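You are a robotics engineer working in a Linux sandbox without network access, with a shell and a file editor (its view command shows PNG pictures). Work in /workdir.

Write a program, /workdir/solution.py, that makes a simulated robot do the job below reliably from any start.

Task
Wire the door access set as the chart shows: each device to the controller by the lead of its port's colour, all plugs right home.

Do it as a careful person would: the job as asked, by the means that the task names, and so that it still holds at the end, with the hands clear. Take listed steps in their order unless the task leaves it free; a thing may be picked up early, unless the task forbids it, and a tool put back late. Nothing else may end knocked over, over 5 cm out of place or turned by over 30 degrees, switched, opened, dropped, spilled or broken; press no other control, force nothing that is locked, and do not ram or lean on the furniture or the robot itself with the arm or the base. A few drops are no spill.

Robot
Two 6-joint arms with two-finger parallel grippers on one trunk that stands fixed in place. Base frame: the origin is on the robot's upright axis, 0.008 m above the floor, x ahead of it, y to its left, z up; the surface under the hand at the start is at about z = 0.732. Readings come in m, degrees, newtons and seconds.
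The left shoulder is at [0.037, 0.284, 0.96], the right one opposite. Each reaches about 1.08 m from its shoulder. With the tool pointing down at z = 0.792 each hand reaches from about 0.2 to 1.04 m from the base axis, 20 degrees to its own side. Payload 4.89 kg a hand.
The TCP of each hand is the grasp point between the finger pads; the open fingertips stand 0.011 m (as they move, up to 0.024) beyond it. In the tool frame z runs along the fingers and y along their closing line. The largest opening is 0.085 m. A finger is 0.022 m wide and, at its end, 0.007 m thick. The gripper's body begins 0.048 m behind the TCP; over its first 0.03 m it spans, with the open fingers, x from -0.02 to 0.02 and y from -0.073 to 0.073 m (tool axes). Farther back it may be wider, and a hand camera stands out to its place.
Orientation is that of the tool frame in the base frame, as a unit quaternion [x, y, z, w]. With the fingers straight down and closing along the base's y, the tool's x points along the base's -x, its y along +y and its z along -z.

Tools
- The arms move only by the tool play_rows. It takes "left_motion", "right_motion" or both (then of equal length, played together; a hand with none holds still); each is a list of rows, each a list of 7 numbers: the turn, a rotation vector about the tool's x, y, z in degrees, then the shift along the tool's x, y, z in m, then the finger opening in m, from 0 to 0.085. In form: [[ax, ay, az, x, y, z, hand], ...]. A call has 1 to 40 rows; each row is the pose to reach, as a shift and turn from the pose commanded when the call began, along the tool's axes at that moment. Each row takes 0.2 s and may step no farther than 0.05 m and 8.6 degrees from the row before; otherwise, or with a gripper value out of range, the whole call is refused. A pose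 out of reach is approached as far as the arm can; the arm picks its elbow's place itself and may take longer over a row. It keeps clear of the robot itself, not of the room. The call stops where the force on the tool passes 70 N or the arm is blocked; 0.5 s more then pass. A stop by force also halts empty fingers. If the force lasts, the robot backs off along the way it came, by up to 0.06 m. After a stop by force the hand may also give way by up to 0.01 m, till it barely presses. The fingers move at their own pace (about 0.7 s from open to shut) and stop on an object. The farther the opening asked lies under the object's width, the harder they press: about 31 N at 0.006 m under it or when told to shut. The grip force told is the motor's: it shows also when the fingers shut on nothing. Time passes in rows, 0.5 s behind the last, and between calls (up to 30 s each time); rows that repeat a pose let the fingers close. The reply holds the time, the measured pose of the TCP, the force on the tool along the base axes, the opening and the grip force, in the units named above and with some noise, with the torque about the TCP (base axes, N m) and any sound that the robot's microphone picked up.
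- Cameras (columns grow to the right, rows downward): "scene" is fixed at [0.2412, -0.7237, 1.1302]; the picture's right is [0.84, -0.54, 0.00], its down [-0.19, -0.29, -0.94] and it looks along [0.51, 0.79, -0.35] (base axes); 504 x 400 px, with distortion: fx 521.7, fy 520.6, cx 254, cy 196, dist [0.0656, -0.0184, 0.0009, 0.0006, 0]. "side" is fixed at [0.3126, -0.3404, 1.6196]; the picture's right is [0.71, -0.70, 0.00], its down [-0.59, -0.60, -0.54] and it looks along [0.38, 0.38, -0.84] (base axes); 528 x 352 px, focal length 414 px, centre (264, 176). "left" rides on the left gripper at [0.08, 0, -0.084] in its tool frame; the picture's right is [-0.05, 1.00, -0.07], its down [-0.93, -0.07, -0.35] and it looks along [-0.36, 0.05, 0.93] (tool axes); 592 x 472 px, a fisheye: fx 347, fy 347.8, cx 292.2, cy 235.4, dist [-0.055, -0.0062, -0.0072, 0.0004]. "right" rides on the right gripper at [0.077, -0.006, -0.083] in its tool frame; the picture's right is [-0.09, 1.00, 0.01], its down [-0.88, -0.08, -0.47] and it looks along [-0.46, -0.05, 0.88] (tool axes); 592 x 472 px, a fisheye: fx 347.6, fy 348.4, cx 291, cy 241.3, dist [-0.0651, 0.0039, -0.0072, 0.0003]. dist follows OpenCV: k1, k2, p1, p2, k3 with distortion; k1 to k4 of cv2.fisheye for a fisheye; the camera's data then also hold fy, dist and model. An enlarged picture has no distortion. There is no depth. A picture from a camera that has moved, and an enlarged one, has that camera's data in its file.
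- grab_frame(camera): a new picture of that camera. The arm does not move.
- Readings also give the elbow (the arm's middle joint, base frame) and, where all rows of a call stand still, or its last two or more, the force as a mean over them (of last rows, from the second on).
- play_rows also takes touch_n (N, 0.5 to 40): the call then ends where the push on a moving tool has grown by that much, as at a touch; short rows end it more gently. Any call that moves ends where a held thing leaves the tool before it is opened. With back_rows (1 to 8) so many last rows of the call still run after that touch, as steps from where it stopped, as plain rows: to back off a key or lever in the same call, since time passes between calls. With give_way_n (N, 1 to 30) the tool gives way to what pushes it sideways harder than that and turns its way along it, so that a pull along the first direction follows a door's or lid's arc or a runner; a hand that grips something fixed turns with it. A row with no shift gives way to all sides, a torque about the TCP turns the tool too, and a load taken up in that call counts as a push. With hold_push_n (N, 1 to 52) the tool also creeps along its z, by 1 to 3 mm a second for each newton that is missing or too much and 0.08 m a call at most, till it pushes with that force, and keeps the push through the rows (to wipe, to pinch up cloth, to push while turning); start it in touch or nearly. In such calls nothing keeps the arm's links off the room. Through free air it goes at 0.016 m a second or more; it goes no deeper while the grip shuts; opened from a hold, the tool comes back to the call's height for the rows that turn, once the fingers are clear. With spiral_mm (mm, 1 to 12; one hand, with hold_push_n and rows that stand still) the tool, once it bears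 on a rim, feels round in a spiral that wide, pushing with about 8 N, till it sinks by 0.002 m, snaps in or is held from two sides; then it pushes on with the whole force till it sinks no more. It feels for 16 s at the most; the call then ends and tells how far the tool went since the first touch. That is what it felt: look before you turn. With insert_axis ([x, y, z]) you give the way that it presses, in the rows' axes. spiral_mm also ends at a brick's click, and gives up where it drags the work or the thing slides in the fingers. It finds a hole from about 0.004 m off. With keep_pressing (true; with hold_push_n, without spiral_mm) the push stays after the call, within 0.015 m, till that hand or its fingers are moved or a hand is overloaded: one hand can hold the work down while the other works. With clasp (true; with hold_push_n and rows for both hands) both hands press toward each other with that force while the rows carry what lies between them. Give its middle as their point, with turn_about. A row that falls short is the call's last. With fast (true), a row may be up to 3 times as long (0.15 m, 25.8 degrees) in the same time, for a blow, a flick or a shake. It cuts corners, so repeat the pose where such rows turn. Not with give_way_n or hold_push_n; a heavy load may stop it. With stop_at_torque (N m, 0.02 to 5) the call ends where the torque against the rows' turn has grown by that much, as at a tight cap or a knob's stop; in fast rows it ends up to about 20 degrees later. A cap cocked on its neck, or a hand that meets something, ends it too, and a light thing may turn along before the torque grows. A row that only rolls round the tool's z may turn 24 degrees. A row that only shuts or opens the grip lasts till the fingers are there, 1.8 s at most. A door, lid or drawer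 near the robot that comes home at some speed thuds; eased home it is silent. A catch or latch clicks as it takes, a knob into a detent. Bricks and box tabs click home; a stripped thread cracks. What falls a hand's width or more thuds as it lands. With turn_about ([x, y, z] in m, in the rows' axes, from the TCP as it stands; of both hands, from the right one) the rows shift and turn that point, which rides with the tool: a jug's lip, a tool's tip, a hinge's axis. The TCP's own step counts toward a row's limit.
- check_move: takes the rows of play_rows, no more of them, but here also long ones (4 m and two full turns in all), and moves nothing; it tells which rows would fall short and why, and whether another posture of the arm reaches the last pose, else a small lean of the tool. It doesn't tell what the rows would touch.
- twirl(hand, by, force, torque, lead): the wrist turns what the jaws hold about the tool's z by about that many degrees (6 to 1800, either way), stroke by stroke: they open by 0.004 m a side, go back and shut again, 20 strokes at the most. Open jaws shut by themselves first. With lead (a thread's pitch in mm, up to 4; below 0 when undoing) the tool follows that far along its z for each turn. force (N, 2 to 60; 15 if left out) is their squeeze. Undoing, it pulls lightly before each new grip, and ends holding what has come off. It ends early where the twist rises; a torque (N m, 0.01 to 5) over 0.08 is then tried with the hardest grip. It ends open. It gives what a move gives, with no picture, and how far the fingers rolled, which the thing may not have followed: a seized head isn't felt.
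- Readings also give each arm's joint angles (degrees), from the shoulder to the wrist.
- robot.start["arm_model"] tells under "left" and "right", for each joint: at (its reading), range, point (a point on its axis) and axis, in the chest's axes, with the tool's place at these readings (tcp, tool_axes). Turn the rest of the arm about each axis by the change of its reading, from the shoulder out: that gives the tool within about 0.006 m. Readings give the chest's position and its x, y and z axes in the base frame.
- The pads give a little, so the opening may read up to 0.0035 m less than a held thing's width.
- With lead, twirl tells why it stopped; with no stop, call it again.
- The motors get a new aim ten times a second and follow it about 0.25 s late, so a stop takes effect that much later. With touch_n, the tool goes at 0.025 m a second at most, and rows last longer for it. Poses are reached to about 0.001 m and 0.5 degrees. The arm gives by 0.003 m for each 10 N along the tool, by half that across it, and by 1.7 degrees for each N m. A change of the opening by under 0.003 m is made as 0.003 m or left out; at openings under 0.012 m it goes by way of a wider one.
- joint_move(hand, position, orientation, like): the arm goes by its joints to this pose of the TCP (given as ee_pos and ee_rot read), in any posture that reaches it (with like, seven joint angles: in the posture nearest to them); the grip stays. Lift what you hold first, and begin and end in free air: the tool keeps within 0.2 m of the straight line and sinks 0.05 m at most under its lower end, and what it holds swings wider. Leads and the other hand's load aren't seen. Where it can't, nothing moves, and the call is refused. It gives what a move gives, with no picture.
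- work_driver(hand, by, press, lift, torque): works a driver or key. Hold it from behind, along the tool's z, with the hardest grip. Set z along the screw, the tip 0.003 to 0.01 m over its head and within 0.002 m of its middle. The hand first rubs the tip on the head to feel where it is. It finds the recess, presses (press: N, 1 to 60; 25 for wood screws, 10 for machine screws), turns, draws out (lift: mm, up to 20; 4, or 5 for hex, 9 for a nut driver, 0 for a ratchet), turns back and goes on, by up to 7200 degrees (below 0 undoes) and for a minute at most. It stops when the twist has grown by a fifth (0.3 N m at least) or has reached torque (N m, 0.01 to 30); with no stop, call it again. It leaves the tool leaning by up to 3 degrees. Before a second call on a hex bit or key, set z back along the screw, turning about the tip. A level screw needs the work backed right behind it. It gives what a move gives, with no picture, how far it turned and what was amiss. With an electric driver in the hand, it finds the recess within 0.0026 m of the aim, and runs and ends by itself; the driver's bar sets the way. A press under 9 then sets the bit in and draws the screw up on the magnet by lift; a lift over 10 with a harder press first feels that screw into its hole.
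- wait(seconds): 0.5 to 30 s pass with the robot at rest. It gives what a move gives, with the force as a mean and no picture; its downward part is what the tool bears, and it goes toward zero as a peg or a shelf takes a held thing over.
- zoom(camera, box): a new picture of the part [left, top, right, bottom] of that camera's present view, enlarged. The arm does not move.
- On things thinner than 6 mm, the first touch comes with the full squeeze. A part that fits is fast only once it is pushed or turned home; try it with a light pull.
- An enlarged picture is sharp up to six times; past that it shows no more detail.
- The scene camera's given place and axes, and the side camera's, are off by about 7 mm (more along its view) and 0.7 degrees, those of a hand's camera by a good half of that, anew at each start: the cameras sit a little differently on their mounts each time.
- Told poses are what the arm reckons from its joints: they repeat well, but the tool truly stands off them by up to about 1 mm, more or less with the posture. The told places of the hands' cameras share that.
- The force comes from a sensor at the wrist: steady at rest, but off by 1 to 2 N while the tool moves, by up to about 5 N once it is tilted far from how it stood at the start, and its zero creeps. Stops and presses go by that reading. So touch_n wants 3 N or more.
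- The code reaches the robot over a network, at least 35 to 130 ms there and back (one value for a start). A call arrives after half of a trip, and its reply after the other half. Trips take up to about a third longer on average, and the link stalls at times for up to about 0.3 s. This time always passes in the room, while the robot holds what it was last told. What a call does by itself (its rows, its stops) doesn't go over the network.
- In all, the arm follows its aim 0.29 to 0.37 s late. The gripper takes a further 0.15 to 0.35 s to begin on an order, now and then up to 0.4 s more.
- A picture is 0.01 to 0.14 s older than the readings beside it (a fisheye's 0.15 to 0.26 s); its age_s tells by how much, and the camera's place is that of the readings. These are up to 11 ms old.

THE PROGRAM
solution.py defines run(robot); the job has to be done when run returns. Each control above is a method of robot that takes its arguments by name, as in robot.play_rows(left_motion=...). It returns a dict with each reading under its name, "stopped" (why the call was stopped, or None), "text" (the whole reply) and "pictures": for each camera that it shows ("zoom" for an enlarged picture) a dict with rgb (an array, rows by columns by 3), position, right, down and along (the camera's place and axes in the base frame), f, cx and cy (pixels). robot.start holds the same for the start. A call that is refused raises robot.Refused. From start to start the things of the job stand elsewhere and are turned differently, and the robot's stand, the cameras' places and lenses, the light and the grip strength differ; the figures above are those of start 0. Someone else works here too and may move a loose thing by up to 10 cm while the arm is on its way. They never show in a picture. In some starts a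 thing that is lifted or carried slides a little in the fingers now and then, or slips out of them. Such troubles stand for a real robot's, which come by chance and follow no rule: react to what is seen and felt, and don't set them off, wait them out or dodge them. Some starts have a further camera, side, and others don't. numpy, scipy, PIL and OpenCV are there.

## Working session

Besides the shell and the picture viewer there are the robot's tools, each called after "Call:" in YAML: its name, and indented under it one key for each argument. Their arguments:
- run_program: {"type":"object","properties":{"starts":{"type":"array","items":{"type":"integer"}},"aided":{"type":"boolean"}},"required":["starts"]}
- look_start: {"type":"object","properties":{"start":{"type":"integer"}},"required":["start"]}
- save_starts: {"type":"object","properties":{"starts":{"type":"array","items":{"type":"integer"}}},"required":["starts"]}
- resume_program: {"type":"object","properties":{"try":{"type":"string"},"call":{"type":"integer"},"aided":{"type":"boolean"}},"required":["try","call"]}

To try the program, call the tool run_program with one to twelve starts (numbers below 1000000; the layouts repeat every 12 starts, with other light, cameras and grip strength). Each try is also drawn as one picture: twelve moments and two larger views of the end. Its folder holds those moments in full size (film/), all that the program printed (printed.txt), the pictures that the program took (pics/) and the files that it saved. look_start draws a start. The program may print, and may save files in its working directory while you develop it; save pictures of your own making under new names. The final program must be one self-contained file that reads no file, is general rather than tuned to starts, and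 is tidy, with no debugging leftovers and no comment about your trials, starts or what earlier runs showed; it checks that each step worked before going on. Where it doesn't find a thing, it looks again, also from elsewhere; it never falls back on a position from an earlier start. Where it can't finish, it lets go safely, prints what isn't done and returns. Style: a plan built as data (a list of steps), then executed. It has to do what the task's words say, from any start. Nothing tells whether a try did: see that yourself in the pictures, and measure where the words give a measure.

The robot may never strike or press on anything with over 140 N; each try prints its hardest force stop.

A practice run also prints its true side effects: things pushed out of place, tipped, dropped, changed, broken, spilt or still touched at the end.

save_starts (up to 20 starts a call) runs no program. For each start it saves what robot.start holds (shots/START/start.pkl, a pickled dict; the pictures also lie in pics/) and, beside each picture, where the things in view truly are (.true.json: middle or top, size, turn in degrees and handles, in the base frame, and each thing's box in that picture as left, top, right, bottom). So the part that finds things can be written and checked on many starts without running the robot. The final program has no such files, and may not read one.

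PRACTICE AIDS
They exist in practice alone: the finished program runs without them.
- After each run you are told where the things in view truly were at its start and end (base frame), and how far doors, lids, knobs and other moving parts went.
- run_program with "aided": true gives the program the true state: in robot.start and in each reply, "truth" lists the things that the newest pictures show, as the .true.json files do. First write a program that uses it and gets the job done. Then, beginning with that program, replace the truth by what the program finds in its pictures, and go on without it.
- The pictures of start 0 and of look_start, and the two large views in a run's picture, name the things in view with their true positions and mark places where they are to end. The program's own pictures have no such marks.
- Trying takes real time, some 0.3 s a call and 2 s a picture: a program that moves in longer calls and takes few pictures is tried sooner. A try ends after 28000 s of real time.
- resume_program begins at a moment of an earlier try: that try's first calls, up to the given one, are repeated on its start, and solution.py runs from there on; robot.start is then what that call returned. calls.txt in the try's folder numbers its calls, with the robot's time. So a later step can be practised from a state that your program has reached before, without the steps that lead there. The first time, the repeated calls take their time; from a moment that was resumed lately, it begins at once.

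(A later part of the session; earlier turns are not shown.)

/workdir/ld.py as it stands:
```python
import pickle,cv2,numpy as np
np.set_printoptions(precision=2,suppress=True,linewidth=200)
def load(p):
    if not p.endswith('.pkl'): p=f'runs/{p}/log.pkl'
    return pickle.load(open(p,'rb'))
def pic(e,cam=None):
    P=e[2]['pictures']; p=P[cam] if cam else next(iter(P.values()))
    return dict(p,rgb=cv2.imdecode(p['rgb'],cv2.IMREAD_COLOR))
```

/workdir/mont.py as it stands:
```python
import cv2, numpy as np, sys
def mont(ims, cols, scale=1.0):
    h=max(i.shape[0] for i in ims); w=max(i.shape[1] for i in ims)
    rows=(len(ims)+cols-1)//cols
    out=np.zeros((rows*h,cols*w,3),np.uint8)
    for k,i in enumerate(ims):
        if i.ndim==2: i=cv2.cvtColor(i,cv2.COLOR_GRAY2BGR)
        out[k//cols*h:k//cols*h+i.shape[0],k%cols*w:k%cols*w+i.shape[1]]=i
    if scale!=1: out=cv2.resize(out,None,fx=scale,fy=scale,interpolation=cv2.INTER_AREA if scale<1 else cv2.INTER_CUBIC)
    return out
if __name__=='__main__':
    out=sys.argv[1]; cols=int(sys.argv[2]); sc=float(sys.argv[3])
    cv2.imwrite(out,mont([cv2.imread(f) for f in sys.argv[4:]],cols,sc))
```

Call:
run_program:
  starts: [2400,2413,2426,2439,2452,2465,2478,2491,2504,2517,2530,2543]

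```text
start 2400: the program ran to its end; ended at 529 s after 357 calls; force stops 0; side effects: none; picture: runs/013_start2400/film.png
truly, at the start (base frame, m): blue lead middle [0.678, 0.205, 0.735]; blue plug middle [0.794, 0.266, 0.739], turned -85.0 degrees; blue plug middle [0.77, 0.198, 0.739], turned -59.0 degrees; red lead middle [0.61, 0.044, 0.735]; red plug middle [0.701, 0.04, 0.739], turned -130.0 degrees; red plug middle [0.698, -0.055, 0.739], turned -147.0 degrees; yellow lead middle [0.717, -0.066, 0.735]; yellow plug middle [0.822, -0.072, 0.739], turned -114.0 degrees; yellow plug middle [0.824, -0.101, 0.739], turned -89.0 degrees; orange lead middle [0.665, -0.238, 0.735]; orange plug middle [0.768, -0.161, 0.739], turned -82.0 degrees; orange plug middle [0.772, -0.277, 0.739], turned -78.0 degrees; green lead middle [0.569, -0.288, 0.733]; green plug middle [0.663, -0.233, 0.739], turned -85.0 degrees; green plug middle [0.695, -0.313, 0.739], turned -85.0 degrees
truly, at the end (base frame, m): blue lead middle [0.74, 0.056, 0.751]; blue plug middle [0.844, 0.094, 0.766], turned -92.0 degrees; blue plug middle [0.84, -0.034, 0.766], turned -92.0 degrees; red lead middle [0.742, 0.088, 0.749]; red plug middle [0.845, 0.187, 0.766], turned -91.0 degrees; red plug middle [0.839, 0.006, 0.766], turned -92.0 degrees; yellow lead middle [0.728, -0.165, 0.748]; yellow plug middle [0.837, -0.112, 0.766], turned -92.0 degrees; yellow plug middle [0.833, -0.23, 0.766], turned -92.0 degrees; orange lead middle [0.736, -0.263, 0.749]; orange plug middle [0.834, -0.152, 0.766], turned -91.0 degrees; orange plug middle [0.827, -0.379, 0.766], turned -93.0 degrees; green lead middle [0.741, -0.185, 0.749]; green plug middle [0.839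, -0.073, 0.766], turned -91.0 degrees; green plug middle [0.831, -0.305, 0.766], turned -92.0 degrees
All ten plugs are home.

start 2413: the program ran to its end; ended at 633 s after 400 calls; force stops 0; side effects: none; picture: runs/013_start2413/film.png
truly, at the start (base frame, m): blue lead middle [0.614, 0.157, 0.751]; blue plug middle [0.73, 0.212, 0.755], turned -85.0 degrees; blue plug middle [0.717, 0.1, 0.755], turned -93.0 degrees; red lead middle [0.7, 0.118, 0.751]; red plug middle [0.817, 0.16, 0.755], turned -96.0 degrees; red plug middle [0.794, 0.085, 0.755], turned -72.0 degrees; yellow lead middle [0.711, -0.026, 0.752]; yellow plug middle [0.809, -0.024, 0.755], turned -124.0 degrees; yellow plug middle [0.806, -0.121, 0.755], turned -122.0 degrees; orange lead middle [0.639, -0.079, 0.751]; orange plug middle [0.734, -0.049, 0.755], turned -106.0 degrees; orange plug middle [0.758, -0.116, 0.755], turned -90.0 degrees; green lead middle [0.644, -0.281, 0.751]; green plug middle [0.721, -0.163, 0.755], turned -57.0 degrees; green plug middle [0.767, -0.366, 0.755], turned -105.0 degrees
truly, at the end (base frame, m): blue lead middle [0.749, 0.052, 0.765]; blue plug middle [0.851, 0.123, 0.781], turned -86.0 degrees; blue plug middle [0.86, -0.005, 0.781], turned -86.0 degrees; red lead middle [0.749, 0.117, 0.764]; red plug middle [0.843, 0.215, 0.781], turned -85.0 degrees; red plug middle [0.856, 0.033, 0.781], turned -86.0 degrees; yellow lead middle [0.765, -0.153, 0.763]; yellow plug middle [0.866, -0.082, 0.781], turned -86.0 degrees; yellow plug middle [0.874, -0.201, 0.781], turned -86.0 degrees; orange lead middle [0.781, -0.239, 0.764]; orange plug middle [0.866, -0.121, 0.781], turned -85.0 degrees; orange plug middle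 [0.883, -0.35, 0.781], turned -87.0 degrees; green lead middle [0.778, -0.158, 0.764]; green plug middle [0.863, -0.044, 0.781], turned -86.0 degrees; green plug middle [0.88, -0.275, 0.781], turned -86.0 degrees
orange port of the device: the lead is caught
yellow port of the device: the plug has shifted in the fingers
All ten plugs are home.

start 2426: the program ran to its end; ended at 536 s after 338 calls; force stops 0; side effects: none; picture: runs/013_start2426/film.png
truly, at the start (base frame, m): blue lead middle [0.604, 0.176, 0.733]; blue plug middle [0.706, 0.145, 0.74], turned -126.0 degrees; blue plug middle [0.696, 0.108, 0.74], turned -112.0 degrees; red lead middle [0.657, -0.021, 0.737]; red plug middle [0.773, 0.01, 0.74], turned -97.0 degrees; red plug middle [0.753, -0.092, 0.74], turned -104.0 degrees; yellow lead middle [0.681, -0.075, 0.736]; yellow plug middle [0.793, -0.009, 0.74], turned -78.0 degrees; yellow plug middle [0.786, -0.138, 0.74], turned -91.0 degrees; orange lead middle [0.726, -0.083, 0.738]; orange plug middle [0.85, -0.016, 0.74], turned -69.0 degrees; orange plug middle [0.806, -0.175, 0.74], turned -111.0 degrees; green lead middle [0.648, -0.399, 0.736]; green plug middle [0.754, -0.324, 0.74], turned -82.0 degrees; green plug middle [0.743, -0.436, 0.74], turned -38.0 degrees
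truly, at the end (base frame, m): blue lead middle [0.774, 0.028, 0.75]; blue plug middle [0.882, 0.102, 0.767], turned -93.0 degrees; blue plug middle [0.876, -0.027, 0.767], turned -93.0 degrees; red lead middle [0.78, 0.108, 0.749]; red plug middle [0.884, 0.195, 0.766], turned -92.0 degrees; red plug middle [0.876, 0.012, 0.767], turned -93.0 degrees; yellow lead middle [0.763, -0.16, 0.749]; yellow plug middle [0.873, -0.103, 0.767], turned -92.0 degrees; yellow plug middle [0.868, -0.222, 0.766], turned -93.0 degrees; orange lead middle [0.772, -0.251, 0.749]; orange plug middle [0.869, -0.142, 0.767], turned -92.0 degrees; orange plug middle [0.86, -0.371, 0.767], turned -94.0 degrees; green lead middle [0.777, -0.169, 0.752]; green plug middle [0.875, -0.065, 0.767], turned -92.0 degrees; green plug middle [0.865, -0.297, 0.767], turned -93.0 degrees
All ten plugs are home.

start 2439: the program ran to its end; ended at 531 s after 343 calls; force stops 0; side effects: none; picture: runs/013_start2439/film.png
truly, at the start (base frame, m): blue lead middle [0.722, 0.458, 0.741]; blue plug middle [0.864, 0.483, 0.745], turned -96.0 degrees; blue plug middle [0.783, 0.404, 0.745], turned -64.0 degrees; red lead middle [0.641, 0.23, 0.742]; red plug middle [0.727, 0.329, 0.745], turned -72.0 degrees; red plug middle [0.749, 0.21, 0.745], turned -56.0 degrees; yellow lead middle [0.644, 0.135, 0.741]; yellow plug middle [0.768, 0.173, 0.745], turned -86.0 degrees; yellow plug middle [0.739, 0.101, 0.745], turned -91.0 degrees; orange lead middle [0.697, -0.047, 0.742]; orange plug middle [0.79, 0.026, 0.745], turned -77.0 degrees; orange plug middle [0.813, -0.071, 0.745], turned -77.0 degrees; green lead middle [0.652, -0.116, 0.741]; green plug middle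 [0.772, -0.121, 0.745], turned -118.0 degrees; green plug middle [0.728, -0.21, 0.745], turned -116.0 degrees
truly, at the end (base frame, m): blue lead middle [0.744, 0.242, 0.754]; blue plug middle [0.847, 0.306, 0.771], turned -87.0 degrees; blue plug middle [0.854, 0.178, 0.771], turned -87.0 degrees; red lead middle [0.746, 0.302, 0.755]; red plug middle [0.841, 0.399, 0.771], turned -87.0 degrees; red plug middle [0.85, 0.216, 0.771], turned -87.0 degrees; yellow lead middle [0.755, 0.03, 0.754]; yellow plug middle [0.858, 0.101, 0.771], turned -87.0 degrees; yellow plug middle [0.864, -0.018, 0.771], turned -87.0 degrees; orange lead middle [0.772, -0.057, 0.754]; orange plug middle [0.858, 0.062, 0.771], turned -87.0 degrees; orange plug middle [0.87, -0.167, 0.771], turned -88.0 degrees; green lead middle [0.767, 0.019, 0.759]; green plug middle [0.857, 0.139, 0.771], turned -87.0 degrees; green plug middle [0.868, -0.093, 0.772], turned -87.0 degrees
All ten plugs are home.

start 2452: the program ran to its end; ended at 605 s after 387 calls; force stops 0; side effects: none; picture: runs/013_start2452/film.png
truly, at the start (base frame, m): blue lead middle [0.71, 0.256, 0.737]; blue plug middle [0.805, 0.315, 0.741], turned -76.0 degrees; blue plug middle [0.832, 0.205, 0.741], turned -98.0 degrees; red lead middle [0.618, 0.052, 0.736]; red plug middle [0.732, 0.106, 0.741], turned -75.0 degrees; red plug middle [0.719, 0.005, 0.742], turned -88.0 degrees; yellow lead middle [0.719, 0.005, 0.738]; yellow plug middle [0.821, 0.015, 0.741], turned -120.0 degrees; yellow plug middle [0.821, -0.037, 0.741], turned -65.0 degrees; orange lead middle [0.638, -0.076, 0.737]; orange plug middle [0.765, -0.017, 0.741], turned -85.0 degrees; orange plug middle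 [0.719, -0.157, 0.741], turned -84.0 degrees; green lead middle [0.704, -0.172, 0.738]; green plug middle [0.835, -0.135, 0.741], turned -102.0 degrees; green plug middle [0.78, -0.267, 0.741], turned -108.0 degrees
truly, at the end (base frame, m): blue lead middle [0.767, 0.136, 0.753]; blue plug middle [0.868, 0.173, 0.768], turned -90.0 degrees; blue plug middle [0.868, 0.046, 0.768], turned -90.0 degrees; red lead middle [0.766, 0.166, 0.751]; red plug middle [0.867, 0.266, 0.767], turned -89.0 degrees; red plug middle [0.866, 0.085, 0.768], turned -90.0 degrees; yellow lead middle [0.766, -0.114, 0.75]; yellow plug middle [0.868, -0.033, 0.768], turned -89.0 degrees; yellow plug middle [0.867, -0.151, 0.768], turned -89.0 degrees; orange lead middle [0.775, -0.173, 0.751]; orange plug middle [0.866, -0.072, 0.767], turned -91.0 degrees; orange plug middle [0.865, -0.3, 0.768], turned -91.0 degrees; green lead middle [0.773, -0.111, 0.752]; green plug middle [0.868, 0.006, 0.768], turned -90.0 degrees; green plug middle [0.867, -0.225, 0.768], turned -91.0 degrees
All ten plugs are home.

start 2465: the program ran to its end; ended at 577 s after 376 calls; force stops 0; side effects: none; picture: runs/013_start2465/film.png
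truly, at the start (base frame, m): blue lead middle [0.626, 0.1, 0.74]; blue plug middle [0.68, 0.166, 0.745], turned -95.0 degrees; blue plug middle [0.769, 0.103, 0.745], turned -63.0 degrees; red lead middle [0.723, 0.089, 0.742]; red plug middle [0.836, 0.156, 0.745], turned -102.0 degrees; red plug middle [0.815, 0.058, 0.745], turned -102.0 degrees; yellow lead middle [0.708, -0.077, 0.742]; yellow plug middle [0.771, -0.036, 0.745], turned -111.0 degrees; yellow plug middle [0.849, -0.093, 0.745], turned -78.0 degrees; orange lead middle [0.65, -0.141, 0.741]; orange plug middle [0.766, -0.1, 0.745], turned -84.0 degrees; orange plug middle [0.74, -0.181, 0.745], turned -58.0 degrees; green lead middle [0.702, -0.341, 0.741]; green plug middle [0.838, -0.314, 0.745], turned -103.0 degrees; green plug middle [0.777, -0.418, 0.745], turned -95.0 degrees
truly, at the end (base frame, m): blue lead middle [0.761, 0.048, 0.756]; blue plug middle [0.867, 0.092, 0.772], turned -92.0 degrees; blue plug middle [0.864, -0.035, 0.772], turned -91.0 degrees; red lead middle [0.77, 0.072, 0.759]; red plug middle [0.868, 0.185, 0.773], turned -91.0 degrees; red plug middle [0.863, 0.005, 0.772], turned -92.0 degrees; yellow lead middle [0.754, -0.17, 0.754]; yellow plug middle [0.862, -0.115, 0.772], turned -92.0 degrees; yellow plug middle [0.86, -0.232, 0.772], turned -92.0 degrees; orange lead middle [0.766, -0.261, 0.752]; orange plug middle [0.859, -0.155, 0.772], turned -90.0 degrees; orange plug middle [0.854, -0.381, 0.772], turned -93.0 degrees; green lead middle [0.765, -0.191, 0.759]; green plug middle [0.863, -0.075, 0.772], turned -91.0 degrees; green plug middle [0.858, -0.307, 0.773], turned -91.0 degrees
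yellow port of the device: the lead is caught
All ten plugs are home.

start 2478: the program ran to its end; ended at 508 s after 324 calls; force stops 0; side effects: none; picture: runs/013_start2478/film.png
truly, at the start (base frame, m): blue lead middle [0.725, 0.13, 0.745]; blue plug middle [0.815, 0.222, 0.749], turned -56.0 degrees; blue plug middle [0.808, 0.162, 0.749], turned -34.0 degrees; red lead middle [0.633, 0.085, 0.747]; red plug middle [0.735, 0.027, 0.75], turned -100.0 degrees; red plug middle [0.685, 0.005, 0.749], turned -122.0 degrees; yellow lead middle [0.723, 0.047, 0.747]; yellow plug middle [0.849, 0.051, 0.749], turned -153.0 degrees; yellow plug middle [0.77, -0.052, 0.749], turned -135.0 degrees; orange lead middle [0.692, -0.13, 0.745]; orange plug middle [0.799, -0.079, 0.749], turned -83.0 degrees; orange plug middle [0.794, -0.137, 0.749], turned -69.0 degrees; green lead middle [0.679, -0.334, 0.745]; green plug middle [0.804, -0.289, 0.749], turned -94.0 degrees; green plug middle [0.768, -0.409, 0.749], turned -97.0 degrees
truly, at the end (base frame, m): blue lead middle [0.768, 0.123, 0.759]; blue plug middle [0.875, 0.16, 0.775], turned -95.0 degrees; blue plug middle [0.863, 0.031, 0.775], turned -96.0 degrees; red lead middle [0.775, 0.157, 0.761]; red plug middle [0.881, 0.253, 0.775], turned -95.0 degrees; red plug middle [0.865, 0.069, 0.775], turned -95.0 degrees; yellow lead middle [0.746, -0.104, 0.759]; yellow plug middle [0.856, -0.044, 0.775], turned -95.0 degrees; yellow plug middle [0.846, -0.162, 0.775], turned -96.0 degrees; orange lead middle [0.751, -0.193, 0.758]; orange plug middle [0.851, -0.081, 0.775], turned -95.0 degrees; orange plug middle [0.83, -0.312, 0.775], turned -95.0 degrees; green lead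 middle [0.765, -0.133, 0.765]; green plug middle [0.86, -0.006, 0.775], turned -95.0 degrees; green plug middle [0.839, -0.237, 0.775], turned -95.0 degrees
All ten plugs are home.

start 2491: the program ran to its end; ended at 546 s after 354 calls; force stops 0; side effects: none; picture: runs/013_start2491/film.png
truly, at the start (base frame, m): blue lead middle [0.609, 0.206, 0.747]; blue plug middle [0.71, 0.291, 0.752], turned -97.0 degrees; blue plug middle [0.716, 0.11, 0.753], turned -104.0 degrees; red lead middle [0.719, 0.125, 0.748]; red plug middle [0.821, 0.154, 0.752], turned -101.0 degrees; red plug middle [0.826, 0.125, 0.752], turned -64.0 degrees; yellow lead middle [0.716, 0.022, 0.748]; yellow plug middle [0.844, 0.025, 0.752], turned -120.0 degrees; yellow plug middle [0.795, -0.043, 0.752], turned -108.0 degrees; orange lead middle [0.69, -0.138, 0.748]; orange plug middle [0.809, -0.123, 0.752], turned -108.0 degrees; orange plug middle [0.779, -0.218, 0.752], turned -108.0 degrees; green lead middle [0.619, -0.195, 0.749]; green plug middle [0.748, -0.166, 0.752], turned -111.0 degrees; green plug middle [0.685, -0.314, 0.752], turned -122.0 degrees
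truly, at the end (base frame, m): blue lead middle [0.76, 0.078, 0.762]; blue plug middle [0.868, 0.149, 0.779], turned -90.0 degrees; blue plug middle [0.867, 0.022, 0.779], turned -91.0 degrees; red lead middle [0.765, 0.152, 0.762]; red plug middle [0.866, 0.242, 0.779], turned -90.0 degrees; red plug middle [0.866, 0.061, 0.779], turned -90.0 degrees; yellow lead middle [0.76, -0.124, 0.761]; yellow plug middle [0.867, -0.057, 0.779], turned -90.0 degrees; yellow plug middle [0.867, -0.175, 0.779], turned -90.0 degrees; orange lead middle [0.771, -0.21, 0.762]; orange plug middle [0.865, -0.097, 0.78], turned -90.0 degrees; orange plug middle [0.864, -0.325, 0.779], turned -91.0 degrees; green lead middle [0.771, -0.134, 0.767]; green plug middle [0.867, -0.018, 0.779], turned -90.0 degrees; green plug middle [0.866, -0.25, 0.78], turned -90.0 degrees
All ten plugs are home.

start 2504: the program ran to its end; ended at 545 s after 355 calls; force stops 0; side effects: none; picture: runs/013_start2504/film.png
truly, at the start (base frame, m): blue lead middle [0.742, 0.328, 0.735]; blue plug middle [0.846, 0.413, 0.738], turned -48.0 degrees; blue plug middle [0.82, 0.343, 0.738], turned -42.0 degrees; red lead middle [0.71, 0.159, 0.736]; red plug middle [0.784, 0.251, 0.738], turned -64.0 degrees; red plug middle [0.829, 0.161, 0.738], turned -64.0 degrees; yellow lead middle [0.691, 0.091, 0.735]; yellow plug middle [0.81, 0.117, 0.739], turned -102.0 degrees; yellow plug middle [0.785, 0.019, 0.738], turned -102.0 degrees; orange lead middle [0.676, -0.077, 0.735]; orange plug middle [0.811, -0.075, 0.738], turned -95.0 degrees; orange plug middle [0.744, -0.106, 0.738], turned -73.0 degrees; green lead middle [0.678, -0.182, 0.735]; green plug middle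 [0.804, -0.228, 0.738], turned -140.0 degrees; green plug middle [0.726, -0.256, 0.738], turned -110.0 degrees
truly, at the end (base frame, m): blue lead middle [0.773, 0.153, 0.749]; blue plug middle [0.878, 0.211, 0.765], turned -90.0 degrees; blue plug middle [0.879, 0.083, 0.765], turned -90.0 degrees; red lead middle [0.789, 0.185, 0.747]; red plug middle [0.876, 0.304, 0.765], turned -89.0 degrees; red plug middle [0.877, 0.12, 0.765], turned -89.0 degrees; yellow lead middle [0.812, 0.004, 0.751]; yellow plug middle [0.879, 0.007, 0.765], turned -91.0 degrees; yellow plug middle [0.879, -0.112, 0.765], turned -91.0 degrees; orange lead middle [0.788, -0.137, 0.746]; orange plug middle [0.877, -0.032, 0.764], turned -90.0 degrees; orange plug middle [0.877, -0.262, 0.765], turned -91.0 degrees; green lead middle [0.79, -0.086, 0.75]; green plug middle [0.879, 0.044, 0.765], turned -89.0 degrees; green plug middle [0.879, -0.187, 0.765], turned -90.0 degrees
All ten plugs are home.

start 2517: the program ran to its end; ended at 535 s after 358 calls; force stops 0; side effects: none; picture: runs/013_start2517/film.png
truly, at the start (base frame, m): blue lead middle [0.686, 0.205, 0.754]; blue plug middle [0.78, 0.273, 0.757], turned -84.0 degrees; blue plug middle [0.806, 0.178, 0.757], turned -74.0 degrees; red lead middle [0.746, 0.188, 0.753]; red plug middle [0.852, 0.186, 0.757], turned -130.0 degrees; red plug middle [0.835, 0.111, 0.757], turned -94.0 degrees; yellow lead middle [0.711, 0.021, 0.753]; yellow plug middle [0.84, 0.072, 0.757], turned -83.0 degrees; yellow plug middle [0.8, -0.031, 0.757], turned -86.0 degrees; orange lead middle [0.698, -0.039, 0.754]; orange plug middle [0.81, 0.025, 0.757], turned -85.0 degrees; orange plug middle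 [0.799, -0.084, 0.757], turned -79.0 degrees; green lead middle [0.72, -0.25, 0.753]; green plug middle [0.832, -0.195, 0.757], turned -89.0 degrees; green plug middle [0.818, -0.29, 0.757], turned -55.0 degrees
truly, at the end (base frame, m): blue lead middle [0.757, 0.129, 0.767]; blue plug middle [0.861, 0.197, 0.783], turned -87.0 degrees; blue plug middle [0.868, 0.069, 0.783], turned -87.0 degrees; red lead middle [0.759, 0.196, 0.766]; red plug middle [0.854, 0.29, 0.783], turned -87.0 degrees; red plug middle [0.864, 0.108, 0.783], turned -87.0 degrees; yellow lead middle [0.769, -0.074, 0.764]; yellow plug middle [0.872, -0.008, 0.783], turned -87.0 degrees; yellow plug middle [0.879, -0.126, 0.783], turned -87.0 degrees; orange lead middle [0.785, -0.165, 0.767]; orange plug middle [0.873, -0.047, 0.783], turned -86.0 degrees; orange plug middle [0.884, -0.275, 0.782], turned -88.0 degrees; green lead middle [0.782, -0.088, 0.77]; green plug middle [0.87, 0.031, 0.783], turned -87.0 degrees; green plug middle [0.883, -0.201, 0.783], turned -87.0 degrees
All ten plugs are home.

start 2530: the program ran to its end; ended at 542 s after 352 calls; force stops 0; side effects: none; picture: runs/013_start2530/film.png
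truly, at the start (base frame, m): blue lead middle [0.665, 0.328, 0.739]; blue plug middle [0.755, 0.374, 0.743], turned -110.0 degrees; blue plug middle [0.78, 0.233, 0.743], turned -117.0 degrees; red lead middle [0.69, 0.085, 0.741]; red plug middle [0.768, 0.16, 0.743], turned -61.0 degrees; red plug middle [0.814, 0.032, 0.743], turned -74.0 degrees; yellow lead middle [0.694, 0.036, 0.739]; yellow plug middle [0.801, 0.066, 0.743], turned -125.0 degrees; yellow plug middle [0.795, -0.037, 0.743], turned -109.0 degrees; orange lead middle [0.596, -0.051, 0.737]; orange plug middle [0.698, 0.037, 0.744], turned -76.0 degrees; orange plug middle [0.702, -0.105, 0.744], turned -78.0 degrees; green lead middle [0.707, -0.126, 0.739]; green plug middle [0.826, -0.107, 0.743], turned -106.0 degrees; green plug middle [0.799, -0.204, 0.743], turned -106.0 degrees
truly, at the end (base frame, m): blue lead middle [0.746, 0.142, 0.754]; blue plug middle [0.847, 0.21, 0.77], turned -85.0 degrees; blue plug middle [0.856, 0.081, 0.769], turned -86.0 degrees; red lead middle [0.757, 0.19, 0.755]; red plug middle [0.839, 0.302, 0.769], turned -85.0 degrees; red plug middle [0.852, 0.119, 0.769], turned -85.0 degrees; yellow lead middle [0.762, -0.069, 0.751]; yellow plug middle [0.862, 0.005, 0.769], turned -86.0 degrees; yellow plug middle [0.871, -0.113, 0.769], turned -86.0 degrees; orange lead middle [0.782, -0.142, 0.753]; orange plug middle [0.864, -0.033, 0.769], turned -86.0 degrees; orange plug middle [0.881, -0.263, 0.769], turned -86.0 degrees; green lead middle [0.78, -0.093, 0.754]; green plug middle [0.86, 0.043, 0.769], turned -85.0 degrees; green plug middle [0.877, -0.188, 0.769], turned -86.0 degrees
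All ten plugs are home.

start 2543: the program ran to its end; ended at 698 s after 417 calls; force stops 0; side effects: none; picture: runs/013_start2543/film.png
truly, at the start (base frame, m): blue lead middle [0.707, 0.242, 0.748]; blue plug middle [0.797, 0.298, 0.752], turned -79.0 degrees; blue plug middle [0.821, 0.266, 0.752], turned -64.0 degrees; red lead middle [0.707, 0.001, 0.748]; red plug middle [0.797, 0.081, 0.752], turned -74.0 degrees; red plug middle [0.825, -0.014, 0.752], turned -73.0 degrees; yellow lead middle [0.713, -0.007, 0.75]; yellow plug middle [0.832, 0.042, 0.752], turned -91.0 degrees; yellow plug middle [0.814, -0.063, 0.752], turned -89.0 degrees; orange lead middle [0.641, -0.052, 0.751]; orange plug middle [0.756, 0.012, 0.752], turned -63.0 degrees; orange plug middle [0.738, -0.093, 0.752], turned -83.0 degrees; green lead middle [0.72, -0.41, 0.748]; green plug middle [0.74, -0.267, 0.752], turned -28.0 degrees; green plug middle [0.84, -0.389, 0.752], turned -40.0 degrees
truly, at the end (base frame, m): blue lead middle [0.765, 0.115, 0.761]; blue plug middle [0.868, 0.154, 0.779], turned -90.0 degrees; blue plug middle [0.867, 0.027, 0.779], turned -91.0 degrees; red lead middle [0.765, 0.148, 0.763]; red plug middle [0.866, 0.247, 0.779], turned -90.0 degrees; red plug middle [0.865, 0.066, 0.779], turned -90.0 degrees; yellow lead middle [0.76, -0.11, 0.762]; yellow plug middle [0.866, -0.053, 0.779], turned -90.0 degrees; yellow plug middle [0.866, -0.17, 0.779], turned -90.0 degrees; orange lead middle [0.77, -0.202, 0.764]; orange plug middle [0.865, -0.092, 0.779], turned -90.0 degrees; orange plug middle [0.863, -0.32, 0.779], turned -91.0 degrees; green lead middle [0.771, -0.127, 0.767]; green plug middle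 [0.867, -0.013, 0.779], turned -90.0 degrees; green plug middle [0.866, -0.245, 0.779], turned -91.0 degrees
green port of the controller: the fingers met something beside the plug
green port of the controller: the fingers met something beside the plug
All ten plugs are home.
```

```bash
cd /workdir; cp final.py final_v2.py; ls runs/013_start2400; for s in runs/013_*; do echo -n "${s##*t}: snaps $(grep -c ' push .*!' $s/notes.txt) "; grep -E ' (grip|layout|drawout) ' $s/notes.txt | grep -v shut | awk '{printf "%s", ($3=="grip")?substr($4,1,1):toupper(substr($3,1,1))}'; echo; grep -E 'SOUND|STOP|HOOKED|NOSNAP|SPIRAL|MISSING' $s/notes.txt | cut -c1-90; done; cut -c1-120 runs/013_start2413/notes.txt | grep -v ' carry ' | grep -B5 'has shifted' | grep -v down; python - <<'EOF'
from ld import *
from mont import mont
import glob
ims=[]
for run in sorted(glob.glob('runs/013_*')):
    L=load(run+'/log.pkl')
    for i,e in enumerate(L):
        if e[1].get('tag')=='inspect':
            im=pic(L[i-1])['rgb'][::-1,::-1,::-1]; h,w=im.shape[:2]; im=im[int(h*.12):int(h*.45),int(w*.25):int(w*.75)]; ims.append(cv2.resize(np.uint8(255*(im/255.)**0.75),(140,92),interpolation=cv2.INTER_AREA))
cv2.imwrite('v/a.png',mont(ims,10))
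EOF
```

```text
calls.txt
film
film.png
log.pkl
notes.txt
pics
printed.txt
solution.py
2400: snaps 10 bLbbbbbbbLbbbb
2413: snaps 10 bLbbbbbbscDbLbbbb
354 p71 HOOKED F [ 4.8  1.3 -1.6]
2426: snaps 10 bLbbbbbbbbbb
2439: snaps 10 bLbbbbbbbbbs
2452: snaps 10 bbbLbbbbbsss
513 p98 loose  MISSING
516 p100 loose  MISSING
2465: snaps 10 bbcDcDbbbbbbbs
2478: snaps 10 bbbbbsbbbb
2491: snaps 10 bLbbbbLbbbbbbb
2504: snaps 10 bbbsbcDbbbbb
2517: snaps 10 bLbbbbbLbbbbbb
2530: snaps 10 bbbLbcDbbbbbbb
2543: snaps 10 bLbbLbbbbbbbssscDb
402 p79 grip body cost 0.9 at [-2.0, -0.8, -5.5] open 24.5 lean 0.2 entry [0.0, 0.0, 0.0] tip False to_port True
405 p80 approach q 0.99 moved [-0.1, -0.1, 0.1] z -0.5 ypr [-9.4, -0.5, -1.0]
410 p80 shut w 15.6 F [0.7 0.  2.6] held [-2.5, 1.0, 22.8] grip 30.4
420 p81 hold q 0.86 by [0.8, -0.3, 0.6] [-0.3, -9.3, -0.4]
420 p81 TROUBLE the plug has shifted in the fingers
```

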